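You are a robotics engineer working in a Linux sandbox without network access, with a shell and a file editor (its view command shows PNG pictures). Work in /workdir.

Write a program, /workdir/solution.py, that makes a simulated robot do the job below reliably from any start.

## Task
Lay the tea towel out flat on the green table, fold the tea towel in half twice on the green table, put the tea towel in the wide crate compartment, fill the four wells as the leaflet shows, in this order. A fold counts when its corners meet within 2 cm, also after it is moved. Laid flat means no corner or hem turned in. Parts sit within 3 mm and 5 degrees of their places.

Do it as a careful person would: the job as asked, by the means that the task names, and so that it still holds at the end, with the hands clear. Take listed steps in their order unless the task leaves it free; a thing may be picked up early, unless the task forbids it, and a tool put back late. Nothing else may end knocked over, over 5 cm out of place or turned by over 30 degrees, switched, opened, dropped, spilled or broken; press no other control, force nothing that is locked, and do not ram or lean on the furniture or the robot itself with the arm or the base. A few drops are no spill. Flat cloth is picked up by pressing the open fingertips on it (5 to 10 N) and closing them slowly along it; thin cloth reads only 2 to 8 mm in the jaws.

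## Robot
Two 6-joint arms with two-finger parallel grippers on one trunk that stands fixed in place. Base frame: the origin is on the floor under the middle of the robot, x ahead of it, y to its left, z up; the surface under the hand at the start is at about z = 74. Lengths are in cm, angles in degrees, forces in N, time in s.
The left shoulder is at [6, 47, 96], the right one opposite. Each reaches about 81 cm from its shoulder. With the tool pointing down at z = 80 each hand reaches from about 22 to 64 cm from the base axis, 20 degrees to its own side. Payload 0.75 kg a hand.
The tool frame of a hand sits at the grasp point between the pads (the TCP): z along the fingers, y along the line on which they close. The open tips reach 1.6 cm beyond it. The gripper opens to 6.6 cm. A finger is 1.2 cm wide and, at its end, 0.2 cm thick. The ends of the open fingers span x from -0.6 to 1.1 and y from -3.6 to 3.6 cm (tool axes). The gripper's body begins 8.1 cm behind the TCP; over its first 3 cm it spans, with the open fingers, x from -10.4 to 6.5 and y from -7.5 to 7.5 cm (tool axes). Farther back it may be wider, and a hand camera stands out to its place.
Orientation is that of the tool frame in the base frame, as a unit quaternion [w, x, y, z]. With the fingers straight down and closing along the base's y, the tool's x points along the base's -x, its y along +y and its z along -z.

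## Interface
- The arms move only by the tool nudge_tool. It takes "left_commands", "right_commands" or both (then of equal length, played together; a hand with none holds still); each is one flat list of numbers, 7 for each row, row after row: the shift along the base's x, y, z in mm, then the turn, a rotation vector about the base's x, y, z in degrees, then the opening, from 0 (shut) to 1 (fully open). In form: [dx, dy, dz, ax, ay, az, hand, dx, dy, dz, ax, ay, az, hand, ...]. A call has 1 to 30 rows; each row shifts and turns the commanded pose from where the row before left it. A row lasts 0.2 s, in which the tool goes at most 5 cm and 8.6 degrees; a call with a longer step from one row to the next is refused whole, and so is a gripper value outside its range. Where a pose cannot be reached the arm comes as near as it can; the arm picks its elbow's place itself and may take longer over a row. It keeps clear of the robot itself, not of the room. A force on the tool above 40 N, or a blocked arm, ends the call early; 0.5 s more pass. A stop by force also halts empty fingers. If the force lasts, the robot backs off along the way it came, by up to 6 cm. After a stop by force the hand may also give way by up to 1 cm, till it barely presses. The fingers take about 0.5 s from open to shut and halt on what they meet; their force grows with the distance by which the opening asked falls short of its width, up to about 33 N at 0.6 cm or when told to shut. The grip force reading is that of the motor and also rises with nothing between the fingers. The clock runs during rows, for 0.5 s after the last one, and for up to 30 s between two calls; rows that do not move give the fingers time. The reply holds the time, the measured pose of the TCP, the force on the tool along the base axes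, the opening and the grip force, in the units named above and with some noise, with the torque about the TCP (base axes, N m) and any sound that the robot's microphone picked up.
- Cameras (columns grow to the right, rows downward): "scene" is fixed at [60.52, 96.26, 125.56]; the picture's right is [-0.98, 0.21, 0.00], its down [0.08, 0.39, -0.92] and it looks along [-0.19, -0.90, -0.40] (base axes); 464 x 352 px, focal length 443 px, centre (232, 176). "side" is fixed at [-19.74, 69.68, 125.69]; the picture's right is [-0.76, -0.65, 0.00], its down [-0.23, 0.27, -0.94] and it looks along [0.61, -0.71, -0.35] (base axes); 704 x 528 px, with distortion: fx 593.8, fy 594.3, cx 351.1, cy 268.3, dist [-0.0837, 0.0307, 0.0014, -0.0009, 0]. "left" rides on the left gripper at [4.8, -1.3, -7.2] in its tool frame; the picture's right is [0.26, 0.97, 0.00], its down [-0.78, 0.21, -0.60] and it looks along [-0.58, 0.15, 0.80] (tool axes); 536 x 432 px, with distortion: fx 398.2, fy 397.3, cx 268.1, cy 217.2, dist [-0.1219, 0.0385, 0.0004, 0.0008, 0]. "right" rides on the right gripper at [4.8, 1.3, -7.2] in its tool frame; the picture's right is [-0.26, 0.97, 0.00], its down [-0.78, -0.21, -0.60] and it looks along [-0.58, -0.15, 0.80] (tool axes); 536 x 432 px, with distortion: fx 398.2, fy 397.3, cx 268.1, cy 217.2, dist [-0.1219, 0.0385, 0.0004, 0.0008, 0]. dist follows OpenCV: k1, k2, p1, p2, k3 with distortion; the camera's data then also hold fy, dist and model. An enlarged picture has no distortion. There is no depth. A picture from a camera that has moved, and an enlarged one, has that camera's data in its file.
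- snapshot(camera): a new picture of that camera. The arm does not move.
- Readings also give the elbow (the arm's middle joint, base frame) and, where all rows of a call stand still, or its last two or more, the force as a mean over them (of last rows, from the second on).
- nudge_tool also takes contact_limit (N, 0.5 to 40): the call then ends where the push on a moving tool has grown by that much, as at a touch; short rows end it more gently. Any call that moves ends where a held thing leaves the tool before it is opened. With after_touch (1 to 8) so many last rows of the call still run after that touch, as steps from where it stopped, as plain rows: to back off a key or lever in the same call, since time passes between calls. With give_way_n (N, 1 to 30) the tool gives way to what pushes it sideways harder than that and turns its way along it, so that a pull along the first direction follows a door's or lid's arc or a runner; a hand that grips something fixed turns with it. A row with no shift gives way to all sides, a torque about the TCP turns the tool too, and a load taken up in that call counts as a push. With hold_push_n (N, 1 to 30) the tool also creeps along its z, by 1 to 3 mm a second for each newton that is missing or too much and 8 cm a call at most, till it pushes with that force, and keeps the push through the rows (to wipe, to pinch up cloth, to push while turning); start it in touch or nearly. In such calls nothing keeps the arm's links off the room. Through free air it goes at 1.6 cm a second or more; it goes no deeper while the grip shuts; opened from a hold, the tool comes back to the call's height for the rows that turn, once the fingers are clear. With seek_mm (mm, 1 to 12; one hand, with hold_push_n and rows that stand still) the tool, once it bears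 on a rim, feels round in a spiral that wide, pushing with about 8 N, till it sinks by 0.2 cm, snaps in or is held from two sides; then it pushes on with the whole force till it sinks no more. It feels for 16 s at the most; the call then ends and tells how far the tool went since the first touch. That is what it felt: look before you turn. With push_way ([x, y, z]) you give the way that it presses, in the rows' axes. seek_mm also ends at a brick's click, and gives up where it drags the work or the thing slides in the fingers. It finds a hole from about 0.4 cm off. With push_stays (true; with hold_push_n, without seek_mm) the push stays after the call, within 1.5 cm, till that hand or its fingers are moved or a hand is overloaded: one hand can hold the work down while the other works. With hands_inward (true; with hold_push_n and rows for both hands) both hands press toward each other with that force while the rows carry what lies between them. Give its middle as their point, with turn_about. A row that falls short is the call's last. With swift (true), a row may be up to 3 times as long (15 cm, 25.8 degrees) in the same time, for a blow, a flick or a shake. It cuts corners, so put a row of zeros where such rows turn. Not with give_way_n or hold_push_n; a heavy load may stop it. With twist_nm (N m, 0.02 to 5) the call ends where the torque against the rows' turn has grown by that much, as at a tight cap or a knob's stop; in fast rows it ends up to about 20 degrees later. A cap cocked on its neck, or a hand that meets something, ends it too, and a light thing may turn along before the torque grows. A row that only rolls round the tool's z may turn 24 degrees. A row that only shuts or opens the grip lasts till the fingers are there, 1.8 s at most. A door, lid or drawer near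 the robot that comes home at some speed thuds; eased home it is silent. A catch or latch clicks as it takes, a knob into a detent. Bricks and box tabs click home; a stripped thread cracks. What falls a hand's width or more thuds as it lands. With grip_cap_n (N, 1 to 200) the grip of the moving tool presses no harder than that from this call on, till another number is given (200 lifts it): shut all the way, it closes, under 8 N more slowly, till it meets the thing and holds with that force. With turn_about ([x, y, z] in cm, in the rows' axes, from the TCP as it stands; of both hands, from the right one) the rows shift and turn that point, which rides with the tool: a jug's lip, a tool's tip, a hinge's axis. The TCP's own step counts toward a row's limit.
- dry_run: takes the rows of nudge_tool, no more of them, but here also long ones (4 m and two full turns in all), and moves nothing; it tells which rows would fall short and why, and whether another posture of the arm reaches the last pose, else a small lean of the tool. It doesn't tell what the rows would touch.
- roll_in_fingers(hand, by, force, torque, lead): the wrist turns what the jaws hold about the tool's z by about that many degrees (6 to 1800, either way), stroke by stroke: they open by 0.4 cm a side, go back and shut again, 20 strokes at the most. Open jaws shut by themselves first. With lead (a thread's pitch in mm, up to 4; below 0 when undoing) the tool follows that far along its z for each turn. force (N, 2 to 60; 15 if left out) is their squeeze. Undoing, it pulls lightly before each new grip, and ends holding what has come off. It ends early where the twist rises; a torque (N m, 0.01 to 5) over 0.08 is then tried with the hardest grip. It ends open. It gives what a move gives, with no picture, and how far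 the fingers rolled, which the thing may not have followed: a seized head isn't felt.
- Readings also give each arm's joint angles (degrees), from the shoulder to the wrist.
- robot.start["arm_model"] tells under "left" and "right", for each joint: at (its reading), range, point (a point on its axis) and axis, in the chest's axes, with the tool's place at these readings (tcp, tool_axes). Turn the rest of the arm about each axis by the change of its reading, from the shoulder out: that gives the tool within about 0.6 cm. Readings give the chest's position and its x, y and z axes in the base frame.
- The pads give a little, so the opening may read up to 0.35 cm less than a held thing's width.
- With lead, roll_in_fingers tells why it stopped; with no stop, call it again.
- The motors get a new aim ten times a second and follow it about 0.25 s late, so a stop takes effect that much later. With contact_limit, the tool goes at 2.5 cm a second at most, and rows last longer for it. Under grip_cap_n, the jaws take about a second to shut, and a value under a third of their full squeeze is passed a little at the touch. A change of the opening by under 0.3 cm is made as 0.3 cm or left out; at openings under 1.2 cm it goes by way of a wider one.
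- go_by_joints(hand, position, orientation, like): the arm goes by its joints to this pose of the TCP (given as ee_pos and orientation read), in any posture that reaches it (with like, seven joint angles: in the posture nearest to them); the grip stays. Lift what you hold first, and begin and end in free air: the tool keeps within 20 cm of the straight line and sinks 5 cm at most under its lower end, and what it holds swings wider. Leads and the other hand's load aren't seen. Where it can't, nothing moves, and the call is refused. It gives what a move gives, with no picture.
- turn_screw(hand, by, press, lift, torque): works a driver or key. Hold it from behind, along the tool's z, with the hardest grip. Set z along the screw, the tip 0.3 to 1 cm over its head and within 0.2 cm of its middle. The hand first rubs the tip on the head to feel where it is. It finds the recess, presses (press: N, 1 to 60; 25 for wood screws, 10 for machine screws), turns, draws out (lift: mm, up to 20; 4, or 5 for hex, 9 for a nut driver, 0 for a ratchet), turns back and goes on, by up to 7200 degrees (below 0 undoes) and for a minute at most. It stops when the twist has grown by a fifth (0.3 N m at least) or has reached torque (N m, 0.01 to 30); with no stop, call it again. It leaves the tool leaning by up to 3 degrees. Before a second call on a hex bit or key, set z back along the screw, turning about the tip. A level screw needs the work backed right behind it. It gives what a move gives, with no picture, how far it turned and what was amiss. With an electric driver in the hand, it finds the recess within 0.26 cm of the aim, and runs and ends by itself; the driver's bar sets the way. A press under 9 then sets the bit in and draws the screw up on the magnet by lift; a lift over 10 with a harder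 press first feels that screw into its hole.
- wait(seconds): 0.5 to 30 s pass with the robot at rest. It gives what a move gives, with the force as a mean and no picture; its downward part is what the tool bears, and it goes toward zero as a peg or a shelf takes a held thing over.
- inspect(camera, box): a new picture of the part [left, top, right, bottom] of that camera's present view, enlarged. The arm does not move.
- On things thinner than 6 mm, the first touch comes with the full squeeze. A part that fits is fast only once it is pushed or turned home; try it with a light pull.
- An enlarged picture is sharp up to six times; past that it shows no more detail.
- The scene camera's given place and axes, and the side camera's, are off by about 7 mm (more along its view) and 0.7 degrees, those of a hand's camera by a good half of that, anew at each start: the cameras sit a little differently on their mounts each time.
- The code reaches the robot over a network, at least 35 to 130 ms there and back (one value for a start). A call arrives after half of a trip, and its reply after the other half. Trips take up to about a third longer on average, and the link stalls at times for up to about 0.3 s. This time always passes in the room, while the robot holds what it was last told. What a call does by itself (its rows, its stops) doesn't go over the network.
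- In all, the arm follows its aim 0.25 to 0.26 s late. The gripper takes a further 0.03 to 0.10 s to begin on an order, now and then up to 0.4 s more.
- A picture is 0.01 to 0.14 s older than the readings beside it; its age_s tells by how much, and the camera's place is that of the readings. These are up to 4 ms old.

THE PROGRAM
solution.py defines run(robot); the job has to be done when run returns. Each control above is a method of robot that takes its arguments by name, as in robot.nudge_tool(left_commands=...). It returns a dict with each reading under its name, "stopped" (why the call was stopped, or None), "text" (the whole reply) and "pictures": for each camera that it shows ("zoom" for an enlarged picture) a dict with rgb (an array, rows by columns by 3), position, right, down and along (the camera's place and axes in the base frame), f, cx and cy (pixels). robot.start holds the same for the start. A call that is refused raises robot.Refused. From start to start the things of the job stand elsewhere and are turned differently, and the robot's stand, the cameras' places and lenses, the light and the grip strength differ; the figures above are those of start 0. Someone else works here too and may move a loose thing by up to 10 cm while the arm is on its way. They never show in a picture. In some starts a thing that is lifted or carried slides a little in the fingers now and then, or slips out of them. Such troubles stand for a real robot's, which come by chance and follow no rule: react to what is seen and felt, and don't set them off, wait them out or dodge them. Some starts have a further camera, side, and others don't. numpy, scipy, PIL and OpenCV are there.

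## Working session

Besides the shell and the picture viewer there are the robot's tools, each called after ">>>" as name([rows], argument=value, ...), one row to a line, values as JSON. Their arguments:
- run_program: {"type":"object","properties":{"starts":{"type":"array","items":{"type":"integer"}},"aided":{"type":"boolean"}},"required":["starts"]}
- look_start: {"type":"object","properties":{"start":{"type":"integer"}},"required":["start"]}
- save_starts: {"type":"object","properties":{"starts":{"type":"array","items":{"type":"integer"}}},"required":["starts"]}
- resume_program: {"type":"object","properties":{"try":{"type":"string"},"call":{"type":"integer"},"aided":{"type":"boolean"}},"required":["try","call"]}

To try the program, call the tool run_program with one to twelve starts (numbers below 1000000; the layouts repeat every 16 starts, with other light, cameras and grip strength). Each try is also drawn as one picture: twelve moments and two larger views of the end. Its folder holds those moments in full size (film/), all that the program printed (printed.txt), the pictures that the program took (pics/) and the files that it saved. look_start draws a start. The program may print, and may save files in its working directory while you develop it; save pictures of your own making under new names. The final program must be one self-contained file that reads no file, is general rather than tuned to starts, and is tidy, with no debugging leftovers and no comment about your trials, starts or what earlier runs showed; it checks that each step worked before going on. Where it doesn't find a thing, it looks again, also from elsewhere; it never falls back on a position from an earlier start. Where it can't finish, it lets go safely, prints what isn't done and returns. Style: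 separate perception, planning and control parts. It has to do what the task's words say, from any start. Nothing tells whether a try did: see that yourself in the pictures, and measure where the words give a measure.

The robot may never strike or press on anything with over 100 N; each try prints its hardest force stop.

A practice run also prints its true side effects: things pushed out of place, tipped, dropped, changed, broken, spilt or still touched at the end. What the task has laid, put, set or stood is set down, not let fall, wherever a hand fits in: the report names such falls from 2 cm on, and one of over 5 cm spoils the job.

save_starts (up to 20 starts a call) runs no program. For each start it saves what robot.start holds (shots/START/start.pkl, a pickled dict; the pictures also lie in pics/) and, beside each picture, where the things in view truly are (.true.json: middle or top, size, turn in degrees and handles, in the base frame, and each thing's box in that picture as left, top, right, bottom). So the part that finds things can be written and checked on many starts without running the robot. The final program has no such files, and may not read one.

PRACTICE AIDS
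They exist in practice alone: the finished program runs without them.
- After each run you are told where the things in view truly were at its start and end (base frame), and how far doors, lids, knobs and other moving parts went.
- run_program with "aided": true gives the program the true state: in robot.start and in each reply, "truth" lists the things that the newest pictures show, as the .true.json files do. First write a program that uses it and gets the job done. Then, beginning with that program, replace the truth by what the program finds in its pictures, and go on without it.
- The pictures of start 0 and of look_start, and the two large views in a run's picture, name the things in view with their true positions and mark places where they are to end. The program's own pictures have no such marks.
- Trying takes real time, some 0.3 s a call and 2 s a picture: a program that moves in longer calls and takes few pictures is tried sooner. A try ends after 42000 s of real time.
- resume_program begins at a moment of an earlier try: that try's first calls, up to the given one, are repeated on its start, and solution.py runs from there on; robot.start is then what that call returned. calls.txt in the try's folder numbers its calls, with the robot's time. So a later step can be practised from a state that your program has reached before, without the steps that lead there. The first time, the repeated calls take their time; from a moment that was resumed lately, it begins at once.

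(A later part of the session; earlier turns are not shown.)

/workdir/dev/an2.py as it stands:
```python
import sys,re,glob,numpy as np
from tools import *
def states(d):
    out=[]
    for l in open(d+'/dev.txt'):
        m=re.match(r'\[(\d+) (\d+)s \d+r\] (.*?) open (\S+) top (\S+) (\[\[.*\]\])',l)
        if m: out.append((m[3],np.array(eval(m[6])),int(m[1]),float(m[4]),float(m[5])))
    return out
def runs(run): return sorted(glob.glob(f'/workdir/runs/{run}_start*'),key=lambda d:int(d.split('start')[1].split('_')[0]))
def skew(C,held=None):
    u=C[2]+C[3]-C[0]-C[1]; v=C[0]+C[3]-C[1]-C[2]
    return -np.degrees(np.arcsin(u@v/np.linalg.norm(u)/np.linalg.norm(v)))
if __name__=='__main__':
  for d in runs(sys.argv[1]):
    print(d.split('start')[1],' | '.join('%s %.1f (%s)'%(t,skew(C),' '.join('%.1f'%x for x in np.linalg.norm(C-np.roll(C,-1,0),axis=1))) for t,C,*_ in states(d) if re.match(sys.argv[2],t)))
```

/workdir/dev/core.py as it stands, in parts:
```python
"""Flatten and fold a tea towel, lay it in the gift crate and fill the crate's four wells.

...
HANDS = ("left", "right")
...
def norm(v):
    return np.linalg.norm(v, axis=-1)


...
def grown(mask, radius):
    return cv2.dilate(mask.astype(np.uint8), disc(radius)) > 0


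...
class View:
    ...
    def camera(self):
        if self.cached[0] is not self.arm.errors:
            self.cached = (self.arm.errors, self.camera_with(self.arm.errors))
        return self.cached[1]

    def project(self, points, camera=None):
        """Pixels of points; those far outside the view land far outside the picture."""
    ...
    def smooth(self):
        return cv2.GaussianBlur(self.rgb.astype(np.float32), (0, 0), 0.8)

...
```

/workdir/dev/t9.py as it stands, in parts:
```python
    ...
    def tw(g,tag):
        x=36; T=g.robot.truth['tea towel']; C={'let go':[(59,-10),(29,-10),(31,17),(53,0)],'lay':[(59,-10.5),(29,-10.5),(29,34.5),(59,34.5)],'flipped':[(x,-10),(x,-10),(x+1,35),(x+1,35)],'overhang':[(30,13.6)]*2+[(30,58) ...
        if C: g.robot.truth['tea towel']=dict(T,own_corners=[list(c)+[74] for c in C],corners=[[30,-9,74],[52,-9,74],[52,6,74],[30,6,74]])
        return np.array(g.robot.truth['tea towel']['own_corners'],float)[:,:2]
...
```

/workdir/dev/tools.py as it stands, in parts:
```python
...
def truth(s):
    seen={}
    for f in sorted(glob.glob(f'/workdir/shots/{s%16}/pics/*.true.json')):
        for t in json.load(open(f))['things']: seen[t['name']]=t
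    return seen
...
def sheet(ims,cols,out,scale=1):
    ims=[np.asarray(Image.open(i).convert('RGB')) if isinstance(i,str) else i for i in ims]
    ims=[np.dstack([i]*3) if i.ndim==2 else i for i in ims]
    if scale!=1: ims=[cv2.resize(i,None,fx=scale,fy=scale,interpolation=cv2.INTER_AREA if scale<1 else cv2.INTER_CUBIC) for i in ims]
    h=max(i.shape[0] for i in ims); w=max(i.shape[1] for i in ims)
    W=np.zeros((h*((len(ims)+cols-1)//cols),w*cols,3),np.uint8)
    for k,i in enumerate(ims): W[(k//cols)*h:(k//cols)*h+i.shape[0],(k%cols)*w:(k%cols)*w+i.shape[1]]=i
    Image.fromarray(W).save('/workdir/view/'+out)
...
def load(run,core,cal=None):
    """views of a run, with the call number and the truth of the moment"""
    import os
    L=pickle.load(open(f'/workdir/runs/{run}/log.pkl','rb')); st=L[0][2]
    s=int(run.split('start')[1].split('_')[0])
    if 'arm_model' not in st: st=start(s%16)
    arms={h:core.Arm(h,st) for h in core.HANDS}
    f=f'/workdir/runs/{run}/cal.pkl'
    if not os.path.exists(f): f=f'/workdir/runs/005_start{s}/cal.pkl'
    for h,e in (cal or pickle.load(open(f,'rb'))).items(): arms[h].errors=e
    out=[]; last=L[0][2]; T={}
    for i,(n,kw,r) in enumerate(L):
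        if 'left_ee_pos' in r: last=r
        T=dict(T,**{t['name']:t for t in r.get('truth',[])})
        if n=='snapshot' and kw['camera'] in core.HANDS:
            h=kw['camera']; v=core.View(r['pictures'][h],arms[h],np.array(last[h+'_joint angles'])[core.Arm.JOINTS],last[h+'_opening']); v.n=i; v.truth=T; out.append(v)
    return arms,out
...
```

View /workdir/view/a.png

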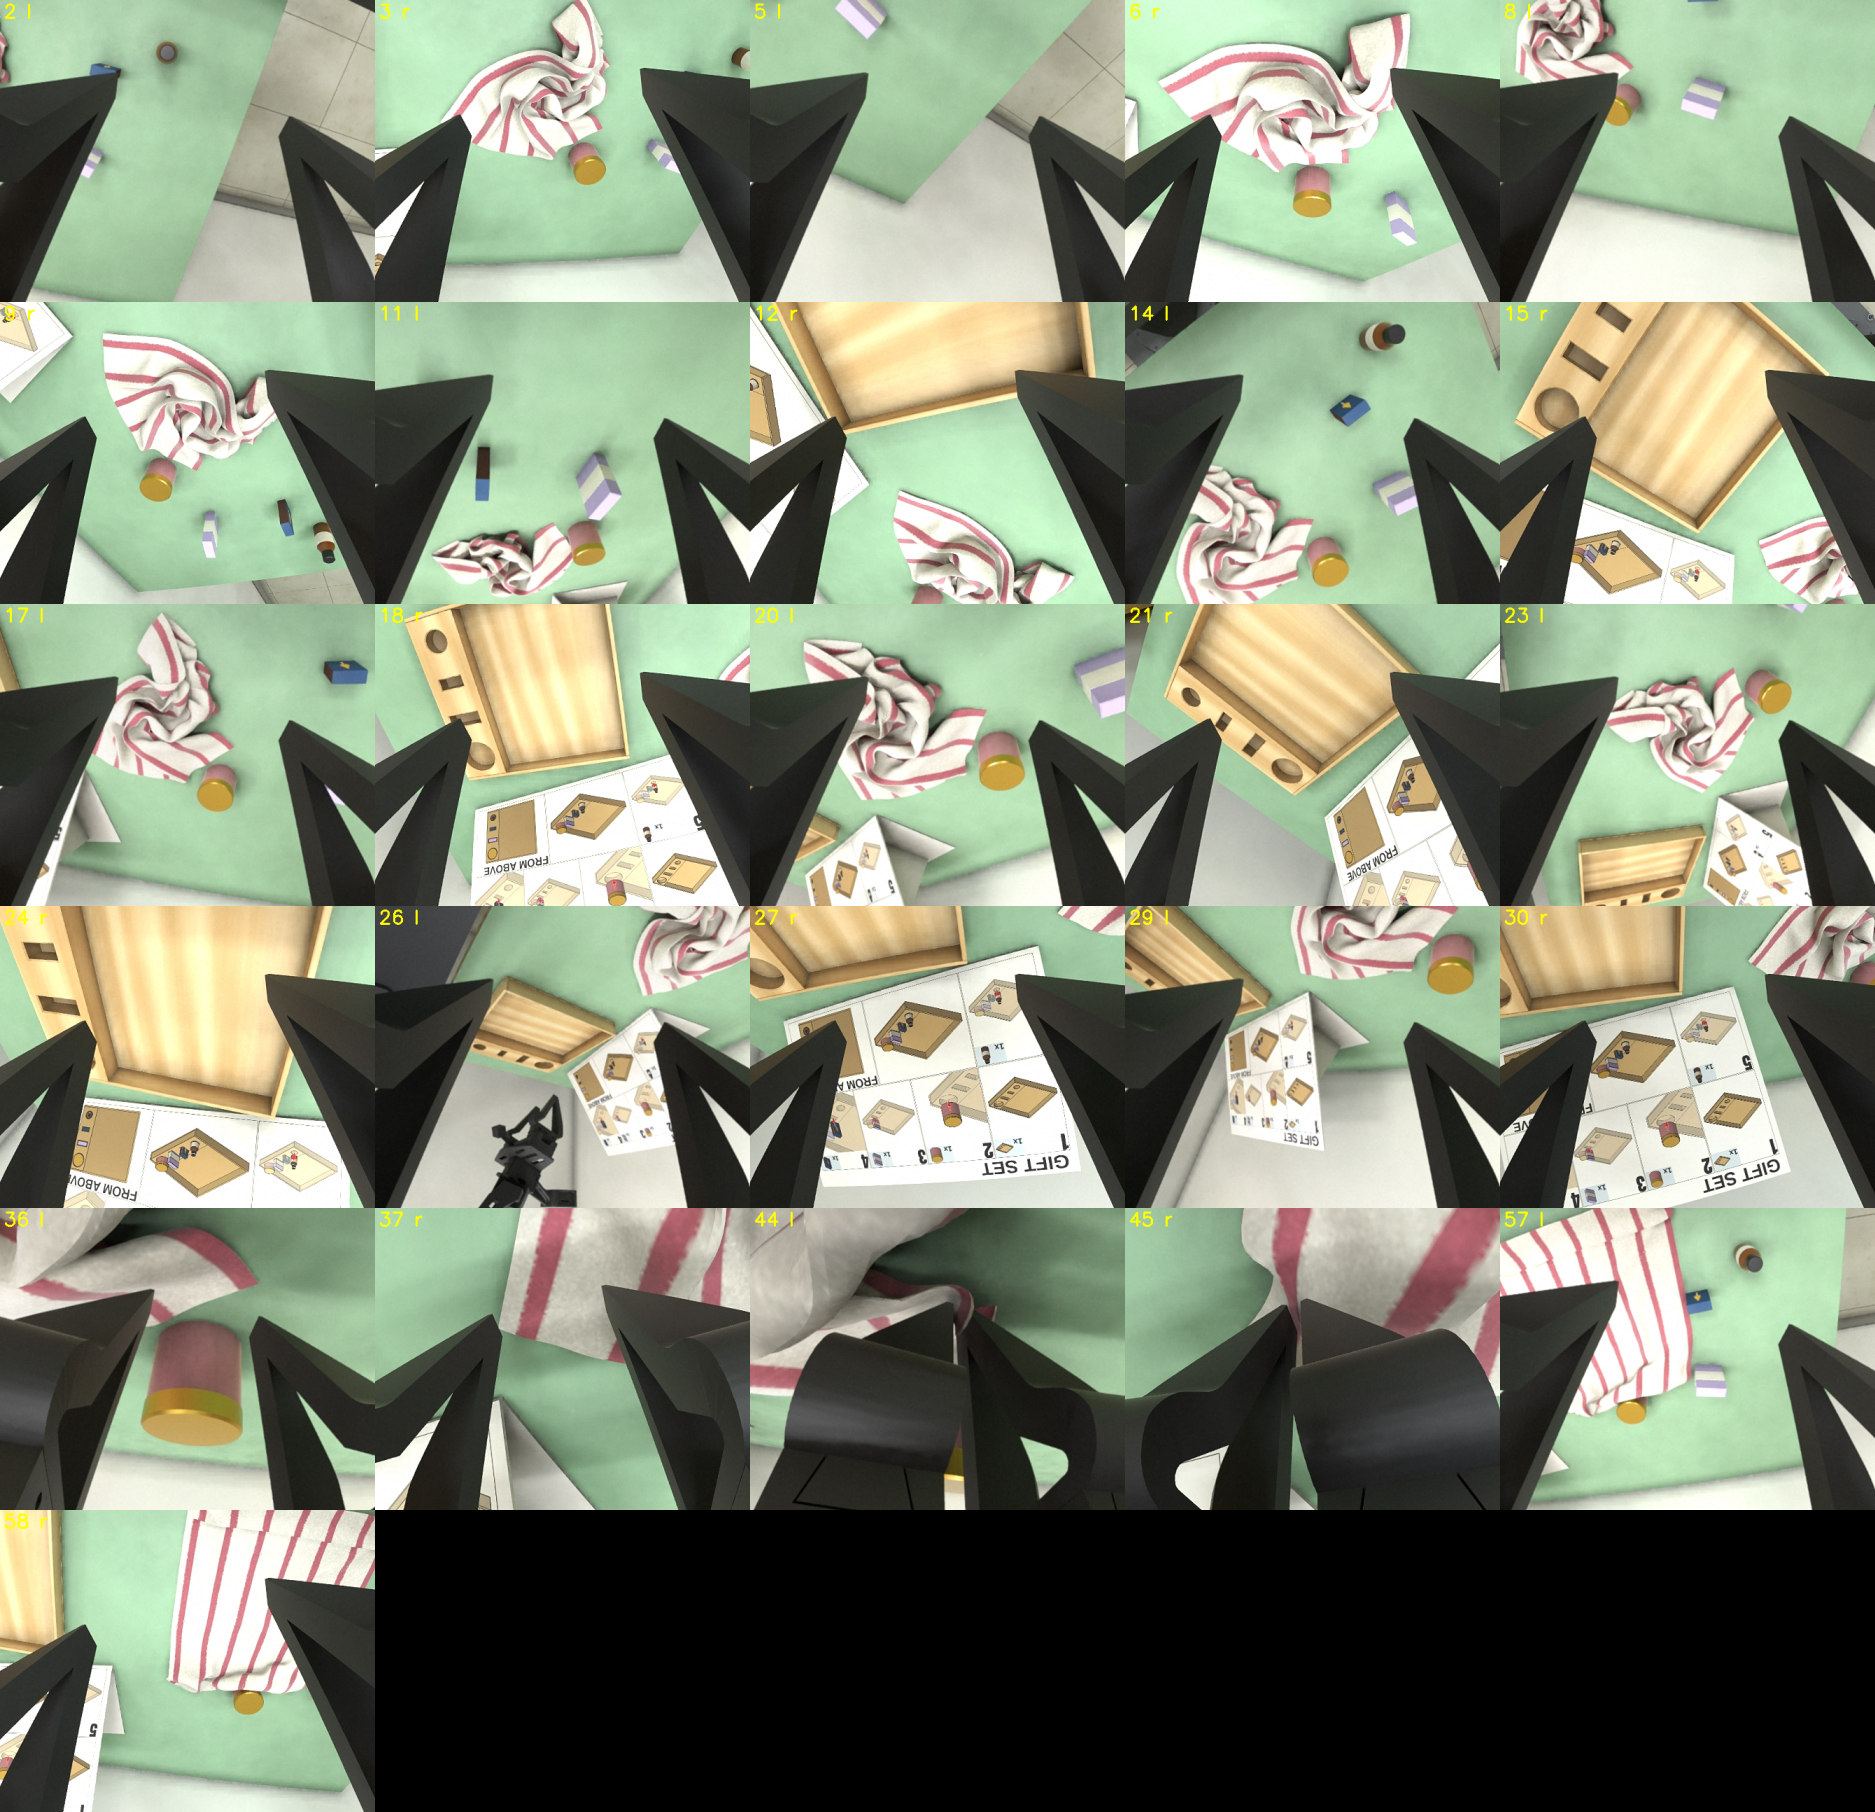

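```bash
cd /workdir/dev; cat > h1.py <<'EOF'
from tools import *
import core
from core import *
S=[0,1,2,3,4,5,8,9,12,13,14,15]
def chroma(v):
    f=v.smooth+4; c=np.log(f[...,[0,2]]/f[...,1:2])
    g=(c[...,0]<-.11)&(c[...,1]<-.08)&(f[...,1]>70)&(f[...,1]<250)
    t=np.median(c[g],0) if g.mean()>.02 else np.array([-.19,-.23])
    return c-t
ims=[]; res=.1
for s in S:
    arms,V=load(f'005_start{s}',core); V=V[:20]; c=np.array(truth(s)['tea towel']['centre'])
    hid={h:grown(np.percentile([v.smooth.max(2) for v in V if v.arm.hand==h],80,axis=0)<80,5) for h in HANDS}
    X,Y=np.meshgrid(np.arange(c[0]+21,c[0]-21,-res),np.arange(c[1]+22,c[1]-24,-res),indexing='ij'); G=np.dstack([X,Y,X*0+74.2])
    free=np.zeros(X.shape); seen=np.zeros(X.shape); acc=np.zeros(X.shape+(3,)); W=np.zeros(X.shape)
    for v in V:
        k=chroma(v); tab=(k[...,0]<.085)&(abs(k[...,1])<.11)&(k[...,0]>-.15)&(v.smooth[...,1]>45)
        u=v.project(G).astype(np.float32); rm=lambda a:cv2.remap(a.astype(np.float32),u[...,0],u[...,1],cv2.INTER_LINEAR)
        ok=rm(~hid[v.arm.hand])>.99; t=rm(tab)*ok; free+=t; seen+=ok
        d=G-v.camera.p; w=ok*(-d[...,2]/norm(d))**80+1e-30*ok; acc+=rm(v.rgb)*w[...,None]; W+=w
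    im=(acc/np.maximum(W,1e-40)[...,None]); m=(free>.6); im[m]*=.45; im[seen==0]=(0,0,80)
    im=im.astype(np.uint8).copy()
    for i,p in enumerate(truth(s)['tea towel']['own_corners']): cv2.circle(im,(int((c[1]+22-p[1])/res),int((c[0]+21-p[0])/res)),4,[(0,255,255),(0,0,255),(255,0,255),(255,255,0)][i])
    cv2.putText(im,'%d z2=%.1f'%(s,truth(s)['tea towel']['own_corners'][2][2]),(12,20),0,.7,(255,255,0),2); ims.append(im)
sheet(ims,4,'a.png')
EOF
python3 h1.py
```

```text
(no output)
```

View /workdir/view/a.png

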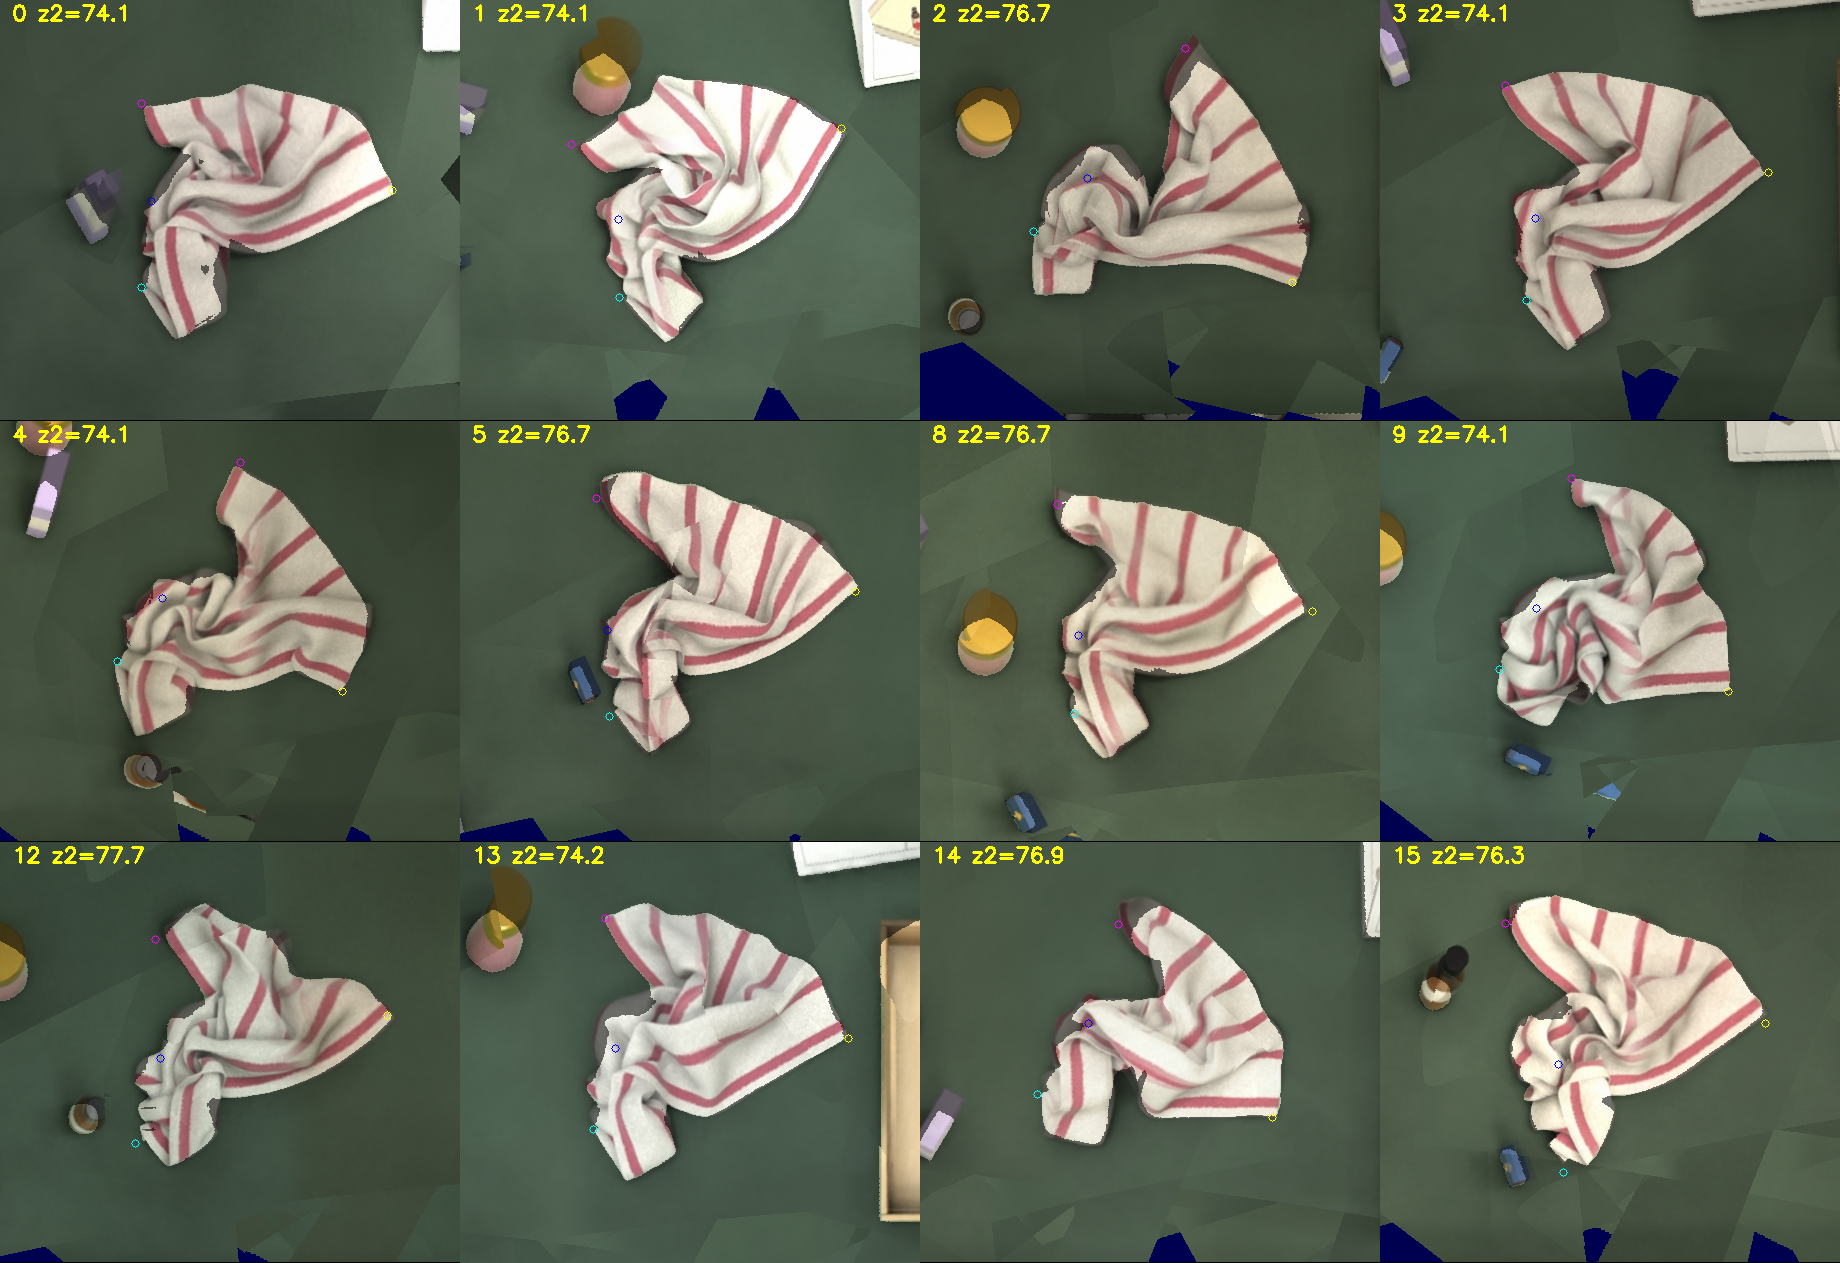

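```bash
cd /workdir/dev; grep -h NOTE ../runs/01[1-9]_*/dev.txt | sed 's/^\[[^]]*\] //' | sed 's/[0-9.]\+/N/g' | sort | uniq -c | sort -rn | head -12; python3 - <<'EOF'
from an2 import *
import collections
for run in ['013','014','015','016','017','018','019']:
  for d in runs(run):
    L=pickle.load(open(d+'/log.pkl','rb')); last={}; ev=[]; grip=False
    for i,(n,kw,r) in enumerate(L[:60]):
        if r.get('stopped'): ev.append('%d STOP %s'%(i,r['stopped'][:40]))
        for t in r.get('truth',[]):
            if t['name'] in('candle tin','wax melt bar','blue matchbox','small oil bottle'):
                ex={k:v for k,v in t.items() if k not in('name','centre','size','yaw','box','foot_top_z')}
                if ex and last.get(t['name'])!=ex.keys(): ev.append('%d %s %s %s'%(i,t['name'],t['centre'],ex)); last[t['name']]=ex.keys()
    if ev: print(d.split('/')[-1],ev[:5])
EOF
```

```text
     20 NOTE nudge_tool ['stopped: stopped in row N (left hand): the held thing left the tool; the commanded pose is now the measured one']
     16 NOTE nudge_tool ["right hand out of reach, approached as far as the arm can: row N (row N: the arm would meet the robot's body; short by N cm and "]
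     13 NOTE nudge_tool ['stopped: stopped in row N (left hand): the arm was blocked (hand on the other arm); the commanded pose is now the measured one']
     12 NOTE nudge_tool ["left hand out of reach, approached as far as the arm can: row N (row N: the arm would meet the robot's body; short by N cm and N"]
      6 NOTE nudge_tool ['stopped: stopped in row N (right hand): the held thing left the tool; the commanded pose is now the measured one']
      4 NOTE nudge_tool ["left hand out of reach, approached as far as the arm can: row N (row N: the arm would meet the robot's body; short by N cm and N", 'right hand out of reach, approached as far as the arm can: row N (row N: the arm would meet the other arm; short by N cm and N']
      2 NOTE nudge_tool ['stopped: stopped in row N (left hand): the held thing left the tool; the commanded pose is now the measured one', 'heard: thud']
      2 NOTE nudge_tool ['stopped: stopped in row N (left hand): the arm was blocked (hand on the other arm); the commanded pose is now the measured one', 'left hand out of reach, approached as far as the arm can: row N (row N: the arm would meet the other arm; short by N cm and N ']
      2 NOTE nudge_tool ['left hand out of reach, approached as far as the arm can: row N (row N: the arm would meet the other arm; short by N cm and N ']
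      2 NOTE nudge_tool ["stopped: stopped in row N (left hand): the arm was blocked (hand on the robot's body); the commanded pose is now the measured one", 'the right wrist leant on something, up to N N: ']
      2 NOTE nudge_tool ["stopped: stopped in row N (left hand): the arm was blocked (arm near the robot's body); the commanded pose is now the measured one"]
      1 NOTE nudge_tool ['stopped: stopped in row N (right hand): the force on the tool passed its limit at N N (the readings are from after the stop) (han']
013_start3 ["0 candle tin [43.8, 35.1, 76.8] {'tilt': 0}", "0 wax melt bar [58.6, 25.3, 77.7] {'tilt': 0}", "0 blue matchbox [29.1, 26.2, 76.8] {'tilt': 0}", "0 small oil bottle [48.1, 42.6, 77.8] {'tilt': 0}"]
013_start5 ["0 candle tin [59.0, 48.4, 76.8] {'tilt': 0}", "0 wax melt bar [28.0, 35.3, 77.7] {'tilt': 0}", "0 blue matchbox [40.6, 21.9, 76.8] {'tilt': 0}", "0 small oil bottle [34.4, 40.6, 77.8] {'tilt': 0}", '56 STOP stopped in row 6 (right hand): the held ']
013_start19 ["0 candle tin [43.8, 35.1, 76.8] {'tilt': 0}", "0 wax melt bar [58.6, 25.2, 77.7] {'tilt': 0}", "0 blue matchbox [29.1, 26.2, 76.8] {'tilt': 0}", "0 small oil bottle [48.1, 42.6, 77.8] {'tilt': 0}"]
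013_start21 ["0 candle tin [59.0, 48.4, 76.8] {'tilt': 0}", "0 wax melt bar [28.0, 35.3, 77.7] {'tilt': 0}", "0 blue matchbox [40.6, 21.9, 76.8] {'tilt': 0}", "0 small oil bottle [34.4, 40.6, 77.8] {'tilt': 0}", '56 STOP stopped in row 6 (right hand): the held ']
013_start35 ["0 candle tin [43.8, 35.1, 76.8] {'tilt': 0}", "0 wax melt bar [58.6, 25.2, 77.7] {'tilt': 0}", "0 blue matchbox [29.1, 26.2, 76.8] {'tilt': 0}", "0 small oil bottle [48.1, 42.6, 77.8] {'tilt': 0}"]
013_start37 ["0 candle tin [59.0, 48.4, 76.8] {'tilt': 0}", "0 wax melt bar [28.0, 35.3, 77.7] {'tilt': 0}", "0 blue matchbox [40.5, 21.9, 76.8] {'tilt': 0}", "0 small oil bottle [34.4, 40.6, 77.8] {'tilt': 0}"]
013_start51 ["0 candle tin [43.8, 35.1, 76.8] {'tilt': 0}", "0 wax melt bar [58.6, 25.2, 77.7] {'tilt': 0}", "0 blue matchbox [29.1, 26.2, 76.8] {'tilt': 0}", "0 small oil bottle [48.1, 42.6, 77.8] {'tilt': 0}"]
013_start53 ["0 candle tin [59.0, 48.4, 76.8] {'tilt': 0}", "0 wax melt bar [28.0, 35.3, 77.7] {'tilt': 0}", "0 blue matchbox [40.6, 21.9, 76.8] {'tilt': 0}", "0 small oil bottle [34.4, 40.6, 77.8] {'tilt': 0}", '17 STOP stopped in row 4 (left hand): the held t']
013_start67 ["0 candle tin [43.8, 35.1, 76.8] {'tilt': 0}", "0 wax melt bar [58.6, 25.2, 77.7] {'tilt': 0}", "0 blue matchbox [29.1, 26.2, 76.8] {'tilt': 0}", "0 small oil bottle [48.1, 42.6, 77.8] {'tilt': 0}"]
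013_start69 ["0 candle tin [59.0, 48.4, 76.8] {'tilt': 0}", "0 wax melt bar [28.0, 35.3, 77.7] {'tilt': 0}", "0 blue matchbox [40.6, 21.9, 76.8] {'tilt': 0}", "0 small oil bottle [34.4, 40.6, 77.8] {'tilt': 0}"]
013_start83 ["0 candle tin [43.8, 35.1, 76.8] {'tilt': 0}", "0 wax melt bar [58.6, 25.3, 77.7] {'tilt': 0}", "0 blue matchbox [29.1, 26.2, 76.8] {'tilt': 0}", "0 small oil bottle [48.1, 42.6, 77.8] {'tilt': 0}"]
013_start85 ["0 candle tin [59.0, 48.4, 76.8] {'tilt': 0}", "0 wax melt bar [28.0, 35.3, 77.7] {'tilt': 0}", "0 blue matchbox [40.6, 21.9, 76.8] {'tilt': 0}", "0 small oil bottle [34.4, 40.6, 77.8] {'tilt': 0}"]
014_start3 ["0 candle tin [43.8, 35.1, 76.8] {'tilt': 0}", "0 wax melt bar [58.6, 25.3, 77.7] {'tilt': 0}", "0 blue matchbox [29.1, 26.2, 76.8] {'tilt': 0}", "0 small oil bottle [48.1, 42.6, 77.8] {'tilt': 0}"]
014_start5 ["0 candle tin [59.0, 48.4, 76.8] {'tilt': 0}", "0 wax melt bar [28.0, 35.3, 77.7] {'tilt': 0}", "0 blue matchbox [40.6, 21.9, 76.8] {'tilt': 0}", "0 small oil bottle [34.4, 40.6, 77.8] {'tilt': 0}"]
014_start19 ["0 candle tin [43.8, 35.1, 76.8] {'tilt': 0}", "0 wax melt bar [58.6, 25.2, 77.7] {'tilt': 0}", "0 blue matchbox [29.1, 26.2, 76.8] {'tilt': 0}", "0 small oil bottle [48.1, 42.6, 77.8] {'tilt': 0}"]
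014_start21 ["0 candle tin [59.0, 48.4, 76.8] {'tilt': 0}", "0 wax melt bar [28.0, 35.3, 77.7] {'tilt': 0}", "0 blue matchbox [40.6, 21.9, 76.8] {'tilt': 0}", "0 small oil bottle [34.4, 40.6, 77.8] {'tilt': 0}"]
014_start35 ["0 candle tin [43.8, 35.1, 76.8] {'tilt': 0}", "0 wax melt bar [58.6, 25.2, 77.7] {'tilt': 0}", "0 blue matchbox [29.1, 26.2, 76.8] {'tilt': 0}", "0 small oil bottle [48.1, 42.6, 77.8] {'tilt': 0}"]
014_start37 ["0 candle tin [59.0, 48.4, 76.8] {'tilt': 0}", "0 wax melt bar [28.0, 35.3, 77.7] {'tilt': 0}", "0 blue matchbox [40.5, 21.9, 76.8] {'tilt': 0}", "0 small oil bottle [34.4, 40.6, 77.8] {'tilt': 0}", '42 STOP stopped in row 8 (right hand): the held ']
014_start51 ["0 candle tin [43.8, 35.1, 76.8] {'tilt': 0}", "0 wax melt bar [58.6, 25.2, 77.7] {'tilt': 0}", "0 blue matchbox [29.1, 26.2, 76.8] {'tilt': 0}", "0 small oil bottle [48.1, 42.6, 77.8] {'tilt': 0}", '11 STOP stopped in row 4 (left hand): the held t']
014_start53 ["0 candle tin [59.0, 48.4, 76.8] {'tilt': 0}", "0 wax melt bar [28.0, 35.3, 77.7] {'tilt': 0}", "0 blue matchbox [40.6, 21.9, 76.8] {'tilt': 0}", "0 small oil bottle [34.4, 40.6, 77.8] {'tilt': 0}"]
014_start67 ["0 candle tin [43.8, 35.1, 76.8] {'tilt': 0}", "0 wax melt bar [58.6, 25.2, 77.7] {'tilt': 0}", "0 blue matchbox [29.1, 26.2, 76.8] {'tilt': 0}", "0 small oil bottle [48.1, 42.6, 77.8] {'tilt': 0}"]
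014_start69 ["0 candle tin [59.0, 48.4, 76.8] {'tilt': 0}", "0 wax melt bar [28.0, 35.3, 77.7] {'tilt': 0}", "0 blue matchbox [40.6, 21.9, 76.8] {'tilt': 0}", "0 small oil bottle [34.4, 40.6, 77.8] {'tilt': 0}"]
014_start83 ["0 candle tin [43.8, 35.1, 76.8] {'tilt': 0}", "0 wax melt bar [58.6, 25.3, 77.7] {'tilt': 0}", "0 blue matchbox [29.1, 26.2, 76.8] {'tilt': 0}", "0 small oil bottle [48.1, 42.6, 77.8] {'tilt': 0}"]
014_start85 ["0 candle tin [59.0, 48.4, 76.8] {'tilt': 0}", "0 wax melt bar [28.0, 35.3, 77.7] {'tilt': 0}", "0 blue matchbox [40.6, 21.9, 76.8] {'tilt': 0}", "0 small oil bottle [34.4, 40.6, 77.8] {'tilt': 0}"]
015_start3 ["0 candle tin [43.8, 35.1, 76.8] {'tilt': 0}", "0 wax melt bar [58.6, 25.3, 77.7] {'tilt': 0}", "0 blue matchbox [29.1, 26.2, 76.8] {'tilt': 0}", "0 small oil bottle [48.1, 42.6, 77.8] {'tilt': 0}"]
015_start5 ["0 candle tin [59.0, 48.4, 76.8] {'tilt': 0}", "0 wax melt bar [28.0, 35.3, 77.7] {'tilt': 0}", "0 blue matchbox [40.6, 21.9, 76.8] {'tilt': 0}", "0 small oil bottle [34.4, 40.6, 77.8] {'tilt': 0}"]
015_start19 ["0 candle tin [43.8, 35.1, 76.8] {'tilt': 0}", "0 wax melt bar [58.6, 25.2, 77.7] {'tilt': 0}", "0 blue matchbox [29.1, 26.2, 76.8] {'tilt': 0}", "0 small oil bottle [48.1, 42.6, 77.8] {'tilt': 0}"]
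015_start21 ["0 candle tin [59.0, 48.4, 76.8] {'tilt': 0}", "0 wax melt bar [28.0, 35.3, 77.7] {'tilt': 0}", "0 blue matchbox [40.6, 21.9, 76.8] {'tilt': 0}", "0 small oil bottle [34.4, 40.6, 77.8] {'tilt': 0}"]
015_start35 ["0 candle tin [43.8, 35.1, 76.8] {'tilt': 0}", "0 wax melt bar [58.6, 25.2, 77.7] {'tilt': 0}", "0 blue matchbox [29.1, 26.2, 76.8] {'tilt': 0}", "0 small oil bottle [48.1, 42.6, 77.8] {'tilt': 0}"]
015_start37 ["0 candle tin [59.0, 48.4, 76.8] {'tilt': 0}", "0 wax melt bar [28.0, 35.3, 77.7] {'tilt': 0}", "0 blue matchbox [40.5, 21.9, 76.8] {'tilt': 0}", "0 small oil bottle [34.4, 40.6, 77.8] {'tilt': 0}"]
015_start51 ["0 candle tin [43.8, 35.1, 76.8] {'tilt': 0}", "0 wax melt bar [58.6, 25.2, 77.7] {'tilt': 0}", "0 blue matchbox [29.1, 26.2, 76.8] {'tilt': 0}", "0 small oil bottle [48.1, 42.6, 77.8] {'tilt': 0}", '11 STOP stopped in row 5 (left hand): the held t']
015_start53 ["0 candle tin [59.0, 48.4, 76.8] {'tilt': 0}", "0 wax melt bar [28.0, 35.3, 77.7] {'tilt': 0}", "0 blue matchbox [40.6, 21.9, 76.8] {'tilt': 0}", "0 small oil bottle [34.4, 40.6, 77.8] {'tilt': 0}"]
015_start67 ["0 candle tin [43.8, 35.1, 76.8] {'tilt': 0}", "0 wax melt bar [58.6, 25.2, 77.7] {'tilt': 0}", "0 blue matchbox [29.1, 26.2, 76.8] {'tilt': 0}", "0 small oil bottle [48.1, 42.6, 77.8] {'tilt': 0}", '33 STOP stopped in row 2 (left hand): the held t']
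015_start69 ["0 candle tin [59.0, 48.4, 76.8] {'tilt': 0}", "0 wax melt bar [28.0, 35.3, 77.7] {'tilt': 0}", "0 blue matchbox [40.6, 21.9, 76.8] {'tilt': 0}", "0 small oil bottle [34.4, 40.6, 77.8] {'tilt': 0}"]
015_start83 ["0 candle tin [43.8, 35.1, 76.8] {'tilt': 0}", "0 wax melt bar [58.6, 25.3, 77.7] {'tilt': 0}", "0 blue matchbox [29.1, 26.2, 76.8] {'tilt': 0}", "0 small oil bottle [48.1, 42.6, 77.8] {'tilt': 0}"]
015_start85 ["0 candle tin [59.0, 48.4, 76.8] {'tilt': 0}", "0 wax melt bar [28.0, 35.3, 77.7] {'tilt': 0}", "0 blue matchbox [40.6, 21.9, 76.8] {'tilt': 0}", "0 small oil bottle [34.4, 40.6, 77.8] {'tilt': 0}", '17 STOP stopped in row 13 (left hand): the held ']
016_start3 ["0 candle tin [43.8, 35.1, 76.8] {'tilt': 0}", "0 wax melt bar [58.6, 25.3, 77.7] {'tilt': 0}", "0 blue matchbox [29.1, 26.2, 76.8] {'tilt': 0}", "0 small oil bottle [48.1, 42.6, 77.8] {'tilt': 0}"]
016_start5 ["0 candle tin [59.0, 48.4, 76.8] {'tilt': 0}", "0 wax melt bar [28.0, 35.3, 77.7] {'tilt': 0}", "0 blue matchbox [40.6, 21.9, 76.8] {'tilt': 0}", "0 small oil bottle [34.4, 40.6, 77.8] {'tilt': 0}"]
016_start19 ["0 candle tin [43.8, 35.1, 76.8] {'tilt': 0}", "0 wax melt bar [58.6, 25.2, 77.7] {'tilt': 0}", "0 blue matchbox [29.1, 26.2, 76.8] {'tilt': 0}", "0 small oil bottle [48.1, 42.6, 77.8] {'tilt': 0}"]
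016_start21 ["0 candle tin [59.0, 48.4, 76.8] {'tilt': 0}", "0 wax melt bar [28.0, 35.3, 77.7] {'tilt': 0}", "0 blue matchbox [40.6, 21.9, 76.8] {'tilt': 0}", "0 small oil bottle [34.4, 40.6, 77.8] {'tilt': 0}", '59 STOP stopped in row 2 (left hand): the held t']
016_start35 ["0 candle tin [43.8, 35.1, 76.8] {'tilt': 0}", "0 wax melt bar [58.6, 25.2, 77.7] {'tilt': 0}", "0 blue matchbox [29.1, 26.2, 76.8] {'tilt': 0}", "0 small oil bottle [48.1, 42.6, 77.8] {'tilt': 0}"]
016_start37 ["0 candle tin [59.0, 48.4, 76.8] {'tilt': 0}", "0 wax melt bar [28.0, 35.3, 77.7] {'tilt': 0}", "0 blue matchbox [40.5, 21.9, 76.8] {'tilt': 0}", "0 small oil bottle [34.4, 40.6, 77.8] {'tilt': 0}", '11 STOP stopped in row 4 (left hand): the held t']
016_start51 ["0 candle tin [43.8, 35.1, 76.8] {'tilt': 0}", "0 wax melt bar [58.6, 25.2, 77.7] {'tilt': 0}", "0 blue matchbox [29.1, 26.2, 76.8] {'tilt': 0}", "0 small oil bottle [48.1, 42.6, 77.8] {'tilt': 0}", '5 STOP stopped in row 4 (left hand): the held t']
016_start53 ["0 candle tin [59.0, 48.4, 76.8] {'tilt': 0}", "0 wax melt bar [28.0, 35.3, 77.7] {'tilt': 0}", "0 blue matchbox [40.6, 21.9, 76.8] {'tilt': 0}", "0 small oil bottle [34.4, 40.6, 77.8] {'tilt': 0}"]
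016_start67 ["0 candle tin [43.8, 35.1, 76.8] {'tilt': 0}", "0 wax melt bar [58.6, 25.2, 77.7] {'tilt': 0}", "0 blue matchbox [29.1, 26.2, 76.8] {'tilt': 0}", "0 small oil bottle [48.1, 42.6, 77.8] {'tilt': 0}"]
016_start69 ["0 candle tin [59.0, 48.4, 76.8] {'tilt': 0}", "0 wax melt bar [28.0, 35.3, 77.7] {'tilt': 0}", "0 blue matchbox [40.6, 21.9, 76.8] {'tilt': 0}", "0 small oil bottle [34.4, 40.6, 77.8] {'tilt': 0}"]
016_start83 ["0 candle tin [43.8, 35.1, 76.8] {'tilt': 0}", "0 wax melt bar [58.6, 25.3, 77.7] {'tilt': 0}", "0 blue matchbox [29.1, 26.2, 76.8] {'tilt': 0}", "0 small oil bottle [48.1, 42.6, 77.8] {'tilt': 0}"]
016_start85 ["0 candle tin [59.0, 48.4, 76.8] {'tilt': 0}", "0 wax melt bar [28.0, 35.3, 77.7] {'tilt': 0}", "0 blue matchbox [40.6, 21.9, 76.8] {'tilt': 0}", "0 small oil bottle [34.4, 40.6, 77.8] {'tilt': 0}"]
017_start3 ["0 candle tin [43.8, 35.1, 76.8] {'tilt': 0}", "0 wax melt bar [58.6, 25.3, 77.7] {'tilt': 0}", "0 blue matchbox [29.1, 26.2, 76.8] {'tilt': 0}", "0 small oil bottle [48.1, 42.6, 77.8] {'tilt': 0}"]
017_start5 ["0 candle tin [59.0, 48.4, 76.8] {'tilt': 0}", "0 wax melt bar [28.0, 35.3, 77.7] {'tilt': 0}", "0 blue matchbox [40.6, 21.9, 76.8] {'tilt': 0}", "0 small oil bottle [34.4, 40.6, 77.8] {'tilt': 0}"]
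017_start19 ["0 candle tin [43.8, 35.1, 76.8] {'tilt': 0}", "0 wax melt bar [58.6, 25.2, 77.7] {'tilt': 0}", "0 blue matchbox [29.1, 26.2, 76.8] {'tilt': 0}", "0 small oil bottle [48.1, 42.6, 77.8] {'tilt': 0}"]
017_start21 ["0 candle tin [59.0, 48.4, 76.8] {'tilt': 0}", "0 wax melt bar [28.0, 35.3, 77.7] {'tilt': 0}", "0 blue matchbox [40.6, 21.9, 76.8] {'tilt': 0}", "0 small oil bottle [34.4, 40.6, 77.8] {'tilt': 0}"]
017_start35 ["0 candle tin [43.8, 35.1, 76.8] {'tilt': 0}", "0 wax melt bar [58.6, 25.2, 77.7] {'tilt': 0}", "0 blue matchbox [29.1, 26.2, 76.8] {'tilt': 0}", "0 small oil bottle [48.1, 42.6, 77.8] {'tilt': 0}"]
017_start37 ["0 candle tin [59.0, 48.4, 76.8] {'tilt': 0}", "0 wax melt bar [28.0, 35.3, 77.7] {'tilt': 0}", "0 blue matchbox [40.5, 21.9, 76.8] {'tilt': 0}", "0 small oil bottle [34.4, 40.6, 77.8] {'tilt': 0}"]
017_start51 ["0 candle tin [43.8, 35.1, 76.8] {'tilt': 0}", "0 wax melt bar [58.6, 25.2, 77.7] {'tilt': 0}", "0 blue matchbox [29.1, 26.2, 76.8] {'tilt': 0}", "0 small oil bottle [48.1, 42.6, 77.8] {'tilt': 0}"]
017_start53 ["0 candle tin [59.0, 48.4, 76.8] {'tilt': 0}", "0 wax melt bar [28.0, 35.3, 77.7] {'tilt': 0}", "0 blue matchbox [40.6, 21.9, 76.8] {'tilt': 0}", "0 small oil bottle [34.4, 40.6, 77.8] {'tilt': 0}"]
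017_start67 ["0 candle tin [43.8, 35.1, 76.8] {'tilt': 0}", "0 wax melt bar [58.6, 25.2, 77.7] {'tilt': 0}", "0 blue matchbox [29.1, 26.2, 76.8] {'tilt': 0}", "0 small oil bottle [48.1, 42.6, 77.8] {'tilt': 0}"]
017_start69 ["0 candle tin [59.0, 48.4, 76.8] {'tilt': 0}", "0 wax melt bar [28.0, 35.3, 77.7] {'tilt': 0}", "0 blue matchbox [40.6, 21.9, 76.8] {'tilt': 0}", "0 small oil bottle [34.4, 40.6, 77.8] {'tilt': 0}"]
017_start83 ["0 candle tin [43.8, 35.1, 76.8] {'tilt': 0}", "0 wax melt bar [58.6, 25.3, 77.7] {'tilt': 0}", "0 blue matchbox [29.1, 26.2, 76.8] {'tilt': 0}", "0 small oil bottle [48.1, 42.6, 77.8] {'tilt': 0}", '27 STOP stopped in row 4 (left hand): the held t']
017_start85 ["0 candle tin [59.0, 48.4, 76.8] {'tilt': 0}", "0 wax melt bar [28.0, 35.3, 77.7] {'tilt': 0}", "0 blue matchbox [40.6, 21.9, 76.8] {'tilt': 0}", "0 small oil bottle [34.4, 40.6, 77.8] {'tilt': 0}"]
018_start3 ["0 candle tin [43.8, 35.1, 76.8] {'tilt': 0}", "0 wax melt bar [58.6, 25.3, 77.7] {'tilt': 0}", "0 blue matchbox [29.1, 26.2, 76.8] {'tilt': 0}", "0 small oil bottle [48.1, 42.6, 77.8] {'tilt': 0}"]
018_start5 ["0 candle tin [59.0, 48.4, 76.8] {'tilt': 0}", "0 wax melt bar [28.0, 35.3, 77.7] {'tilt': 0}", "0 blue matchbox [40.6, 21.9, 76.8] {'tilt': 0}", "0 small oil bottle [34.4, 40.6, 77.8] {'tilt': 0}"]
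018_start19 ["0 candle tin [43.8, 35.1, 76.8] {'tilt': 0}", "0 wax melt bar [58.6, 25.2, 77.7] {'tilt': 0}", "0 blue matchbox [29.1, 26.2, 76.8] {'tilt': 0}", "0 small oil bottle [48.1, 42.6, 77.8] {'tilt': 0}"]
018_start21 ["0 candle tin [59.0, 48.4, 76.8] {'tilt': 0}", "0 wax melt bar [28.0, 35.3, 77.7] {'tilt': 0}", "0 blue matchbox [40.6, 21.9, 76.8] {'tilt': 0}", "0 small oil bottle [34.4, 40.6, 77.8] {'tilt': 0}"]
018_start35 ["0 candle tin [43.8, 35.1, 76.8] {'tilt': 0}", "0 wax melt bar [58.6, 25.2, 77.7] {'tilt': 0}", "0 blue matchbox [29.1, 26.2, 76.8] {'tilt': 0}", "0 small oil bottle [48.1, 42.6, 77.8] {'tilt': 0}"]
018_start37 ["0 candle tin [59.0, 48.4, 76.8] {'tilt': 0}", "0 wax melt bar [28.0, 35.3, 77.7] {'tilt': 0}", "0 blue matchbox [40.5, 21.9, 76.8] {'tilt': 0}", "0 small oil bottle [34.4, 40.6, 77.8] {'tilt': 0}"]
018_start51 ["0 candle tin [43.8, 35.1, 76.8] {'tilt': 0}", "0 wax melt bar [58.6, 25.2, 77.7] {'tilt': 0}", "0 blue matchbox [29.1, 26.2, 76.8] {'tilt': 0}", "0 small oil bottle [48.1, 42.6, 77.8] {'tilt': 0}"]
018_start53 ["0 candle tin [59.0, 48.4, 76.8] {'tilt': 0}", "0 wax melt bar [28.0, 35.3, 77.7] {'tilt': 0}", "0 blue matchbox [40.6, 21.9, 76.8] {'tilt': 0}", "0 small oil bottle [34.4, 40.6, 77.8] {'tilt': 0}"]
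018_start67 ["0 candle tin [43.8, 35.1, 76.8] {'tilt': 0}", "0 wax melt bar [58.6, 25.2, 77.7] {'tilt': 0}", "0 blue matchbox [29.1, 26.2, 76.8] {'tilt': 0}", "0 small oil bottle [48.1, 42.6, 77.8] {'tilt': 0}"]
018_start69 ["0 candle tin [59.0, 48.4, 76.8] {'tilt': 0}", "0 wax melt bar [28.0, 35.3, 77.7] {'tilt': 0}", "0 blue matchbox [40.6, 21.9, 76.8] {'tilt': 0}", "0 small oil bottle [34.4, 40.6, 77.8] {'tilt': 0}"]
018_start83 ["0 candle tin [43.8, 35.1, 76.8] {'tilt': 0}", "0 wax melt bar [58.6, 25.3, 77.7] {'tilt': 0}", "0 blue matchbox [29.1, 26.2, 76.8] {'tilt': 0}", "0 small oil bottle [48.1, 42.6, 77.8] {'tilt': 0}"]
018_start85 ["0 candle tin [59.0, 48.4, 76.8] {'tilt': 0}", "0 wax melt bar [28.0, 35.3, 77.7] {'tilt': 0}", "0 blue matchbox [40.6, 21.9, 76.8] {'tilt': 0}", "0 small oil bottle [34.4, 40.6, 77.8] {'tilt': 0}", '20 STOP stopped in row 8 (left hand): the held t']
019_start3 ["0 candle tin [43.8, 35.1, 76.8] {'tilt': 0}", "0 wax melt bar [58.6, 25.3, 77.7] {'tilt': 0}", "0 blue matchbox [29.1, 26.2, 76.8] {'tilt': 0}", "0 small oil bottle [48.1, 42.6, 77.8] {'tilt': 0}"]
019_start5 ["0 candle tin [59.0, 48.4, 76.8] {'tilt': 0}", "0 wax melt bar [28.0, 35.3, 77.7] {'tilt': 0}", "0 blue matchbox [40.6, 21.9, 76.8] {'tilt': 0}", "0 small oil bottle [34.4, 40.6, 77.8] {'tilt': 0}"]
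019_start19 ["0 candle tin [43.8, 35.1, 76.8] {'tilt': 0}", "0 wax melt bar [58.6, 25.2, 77.7] {'tilt': 0}", "0 blue matchbox [29.1, 26.2, 76.8] {'tilt': 0}", "0 small oil bottle [48.1, 42.6, 77.8] {'tilt': 0}"]
019_start21 ["0 candle tin [59.0, 48.4, 76.8] {'tilt': 0}", "0 wax melt bar [28.0, 35.3, 77.7] {'tilt': 0}", "0 blue matchbox [40.6, 21.9, 76.8] {'tilt': 0}", "0 small oil bottle [34.4, 40.6, 77.8] {'tilt': 0}", '13 STOP stopped in row 5 (left hand): the held t']
019_start35 ["0 candle tin [43.8, 35.1, 76.8] {'tilt': 0}", "0 wax melt bar [58.6, 25.2, 77.7] {'tilt': 0}", "0 blue matchbox [29.1, 26.2, 76.8] {'tilt': 0}", "0 small oil bottle [48.1, 42.6, 77.8] {'tilt': 0}"]
019_start37 ["0 candle tin [59.0, 48.4, 76.8] {'tilt': 0}", "0 wax melt bar [28.0, 35.3, 77.7] {'tilt': 0}", "0 blue matchbox [40.5, 21.9, 76.8] {'tilt': 0}", "0 small oil bottle [34.4, 40.6, 77.8] {'tilt': 0}"]
019_start51 ["0 candle tin [43.8, 35.1, 76.8] {'tilt': 0}", "0 wax melt bar [58.6, 25.2, 77.7] {'tilt': 0}", "0 blue matchbox [29.1, 26.2, 76.8] {'tilt': 0}", "0 small oil bottle [48.1, 42.6, 77.8] {'tilt': 0}"]
019_start53 ["0 candle tin [59.0, 48.4, 76.8] {'tilt': 0}", "0 wax melt bar [28.0, 35.3, 77.7] {'tilt': 0}", "0 blue matchbox [40.6, 21.9, 76.8] {'tilt': 0}", "0 small oil bottle [34.4, 40.6, 77.8] {'tilt': 0}"]
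019_start67 ["0 candle tin [43.8, 35.1, 76.8] {'tilt': 0}", "0 wax melt bar [58.6, 25.2, 77.7] {'tilt': 0}", "0 blue matchbox [29.1, 26.2, 76.8] {'tilt': 0}", "0 small oil bottle [48.1, 42.6, 77.8] {'tilt': 0}"]
019_start69 ["0 candle tin [59.0, 48.4, 76.8] {'tilt': 0}", "0 wax melt bar [28.0, 35.3, 77.7] {'tilt': 0}", "0 blue matchbox [40.6, 21.9, 76.8] {'tilt': 0}", "0 small oil bottle [34.4, 40.6, 77.8] {'tilt': 0}"]
019_start83 ["0 candle tin [43.8, 35.1, 76.8] {'tilt': 0}", "0 wax melt bar [58.6, 25.3, 77.7] {'tilt': 0}", "0 blue matchbox [29.1, 26.2, 76.8] {'tilt': 0}", "0 small oil bottle [48.1, 42.6, 77.8] {'tilt': 0}"]
019_start85 ["0 candle tin [59.0, 48.4, 76.8] {'tilt': 0}", "0 wax melt bar [28.0, 35.3, 77.7] {'tilt': 0}", "0 blue matchbox [40.6, 21.9, 76.8] {'tilt': 0}", "0 small oil bottle [34.4, 40.6, 77.8] {'tilt': 0}"]
```

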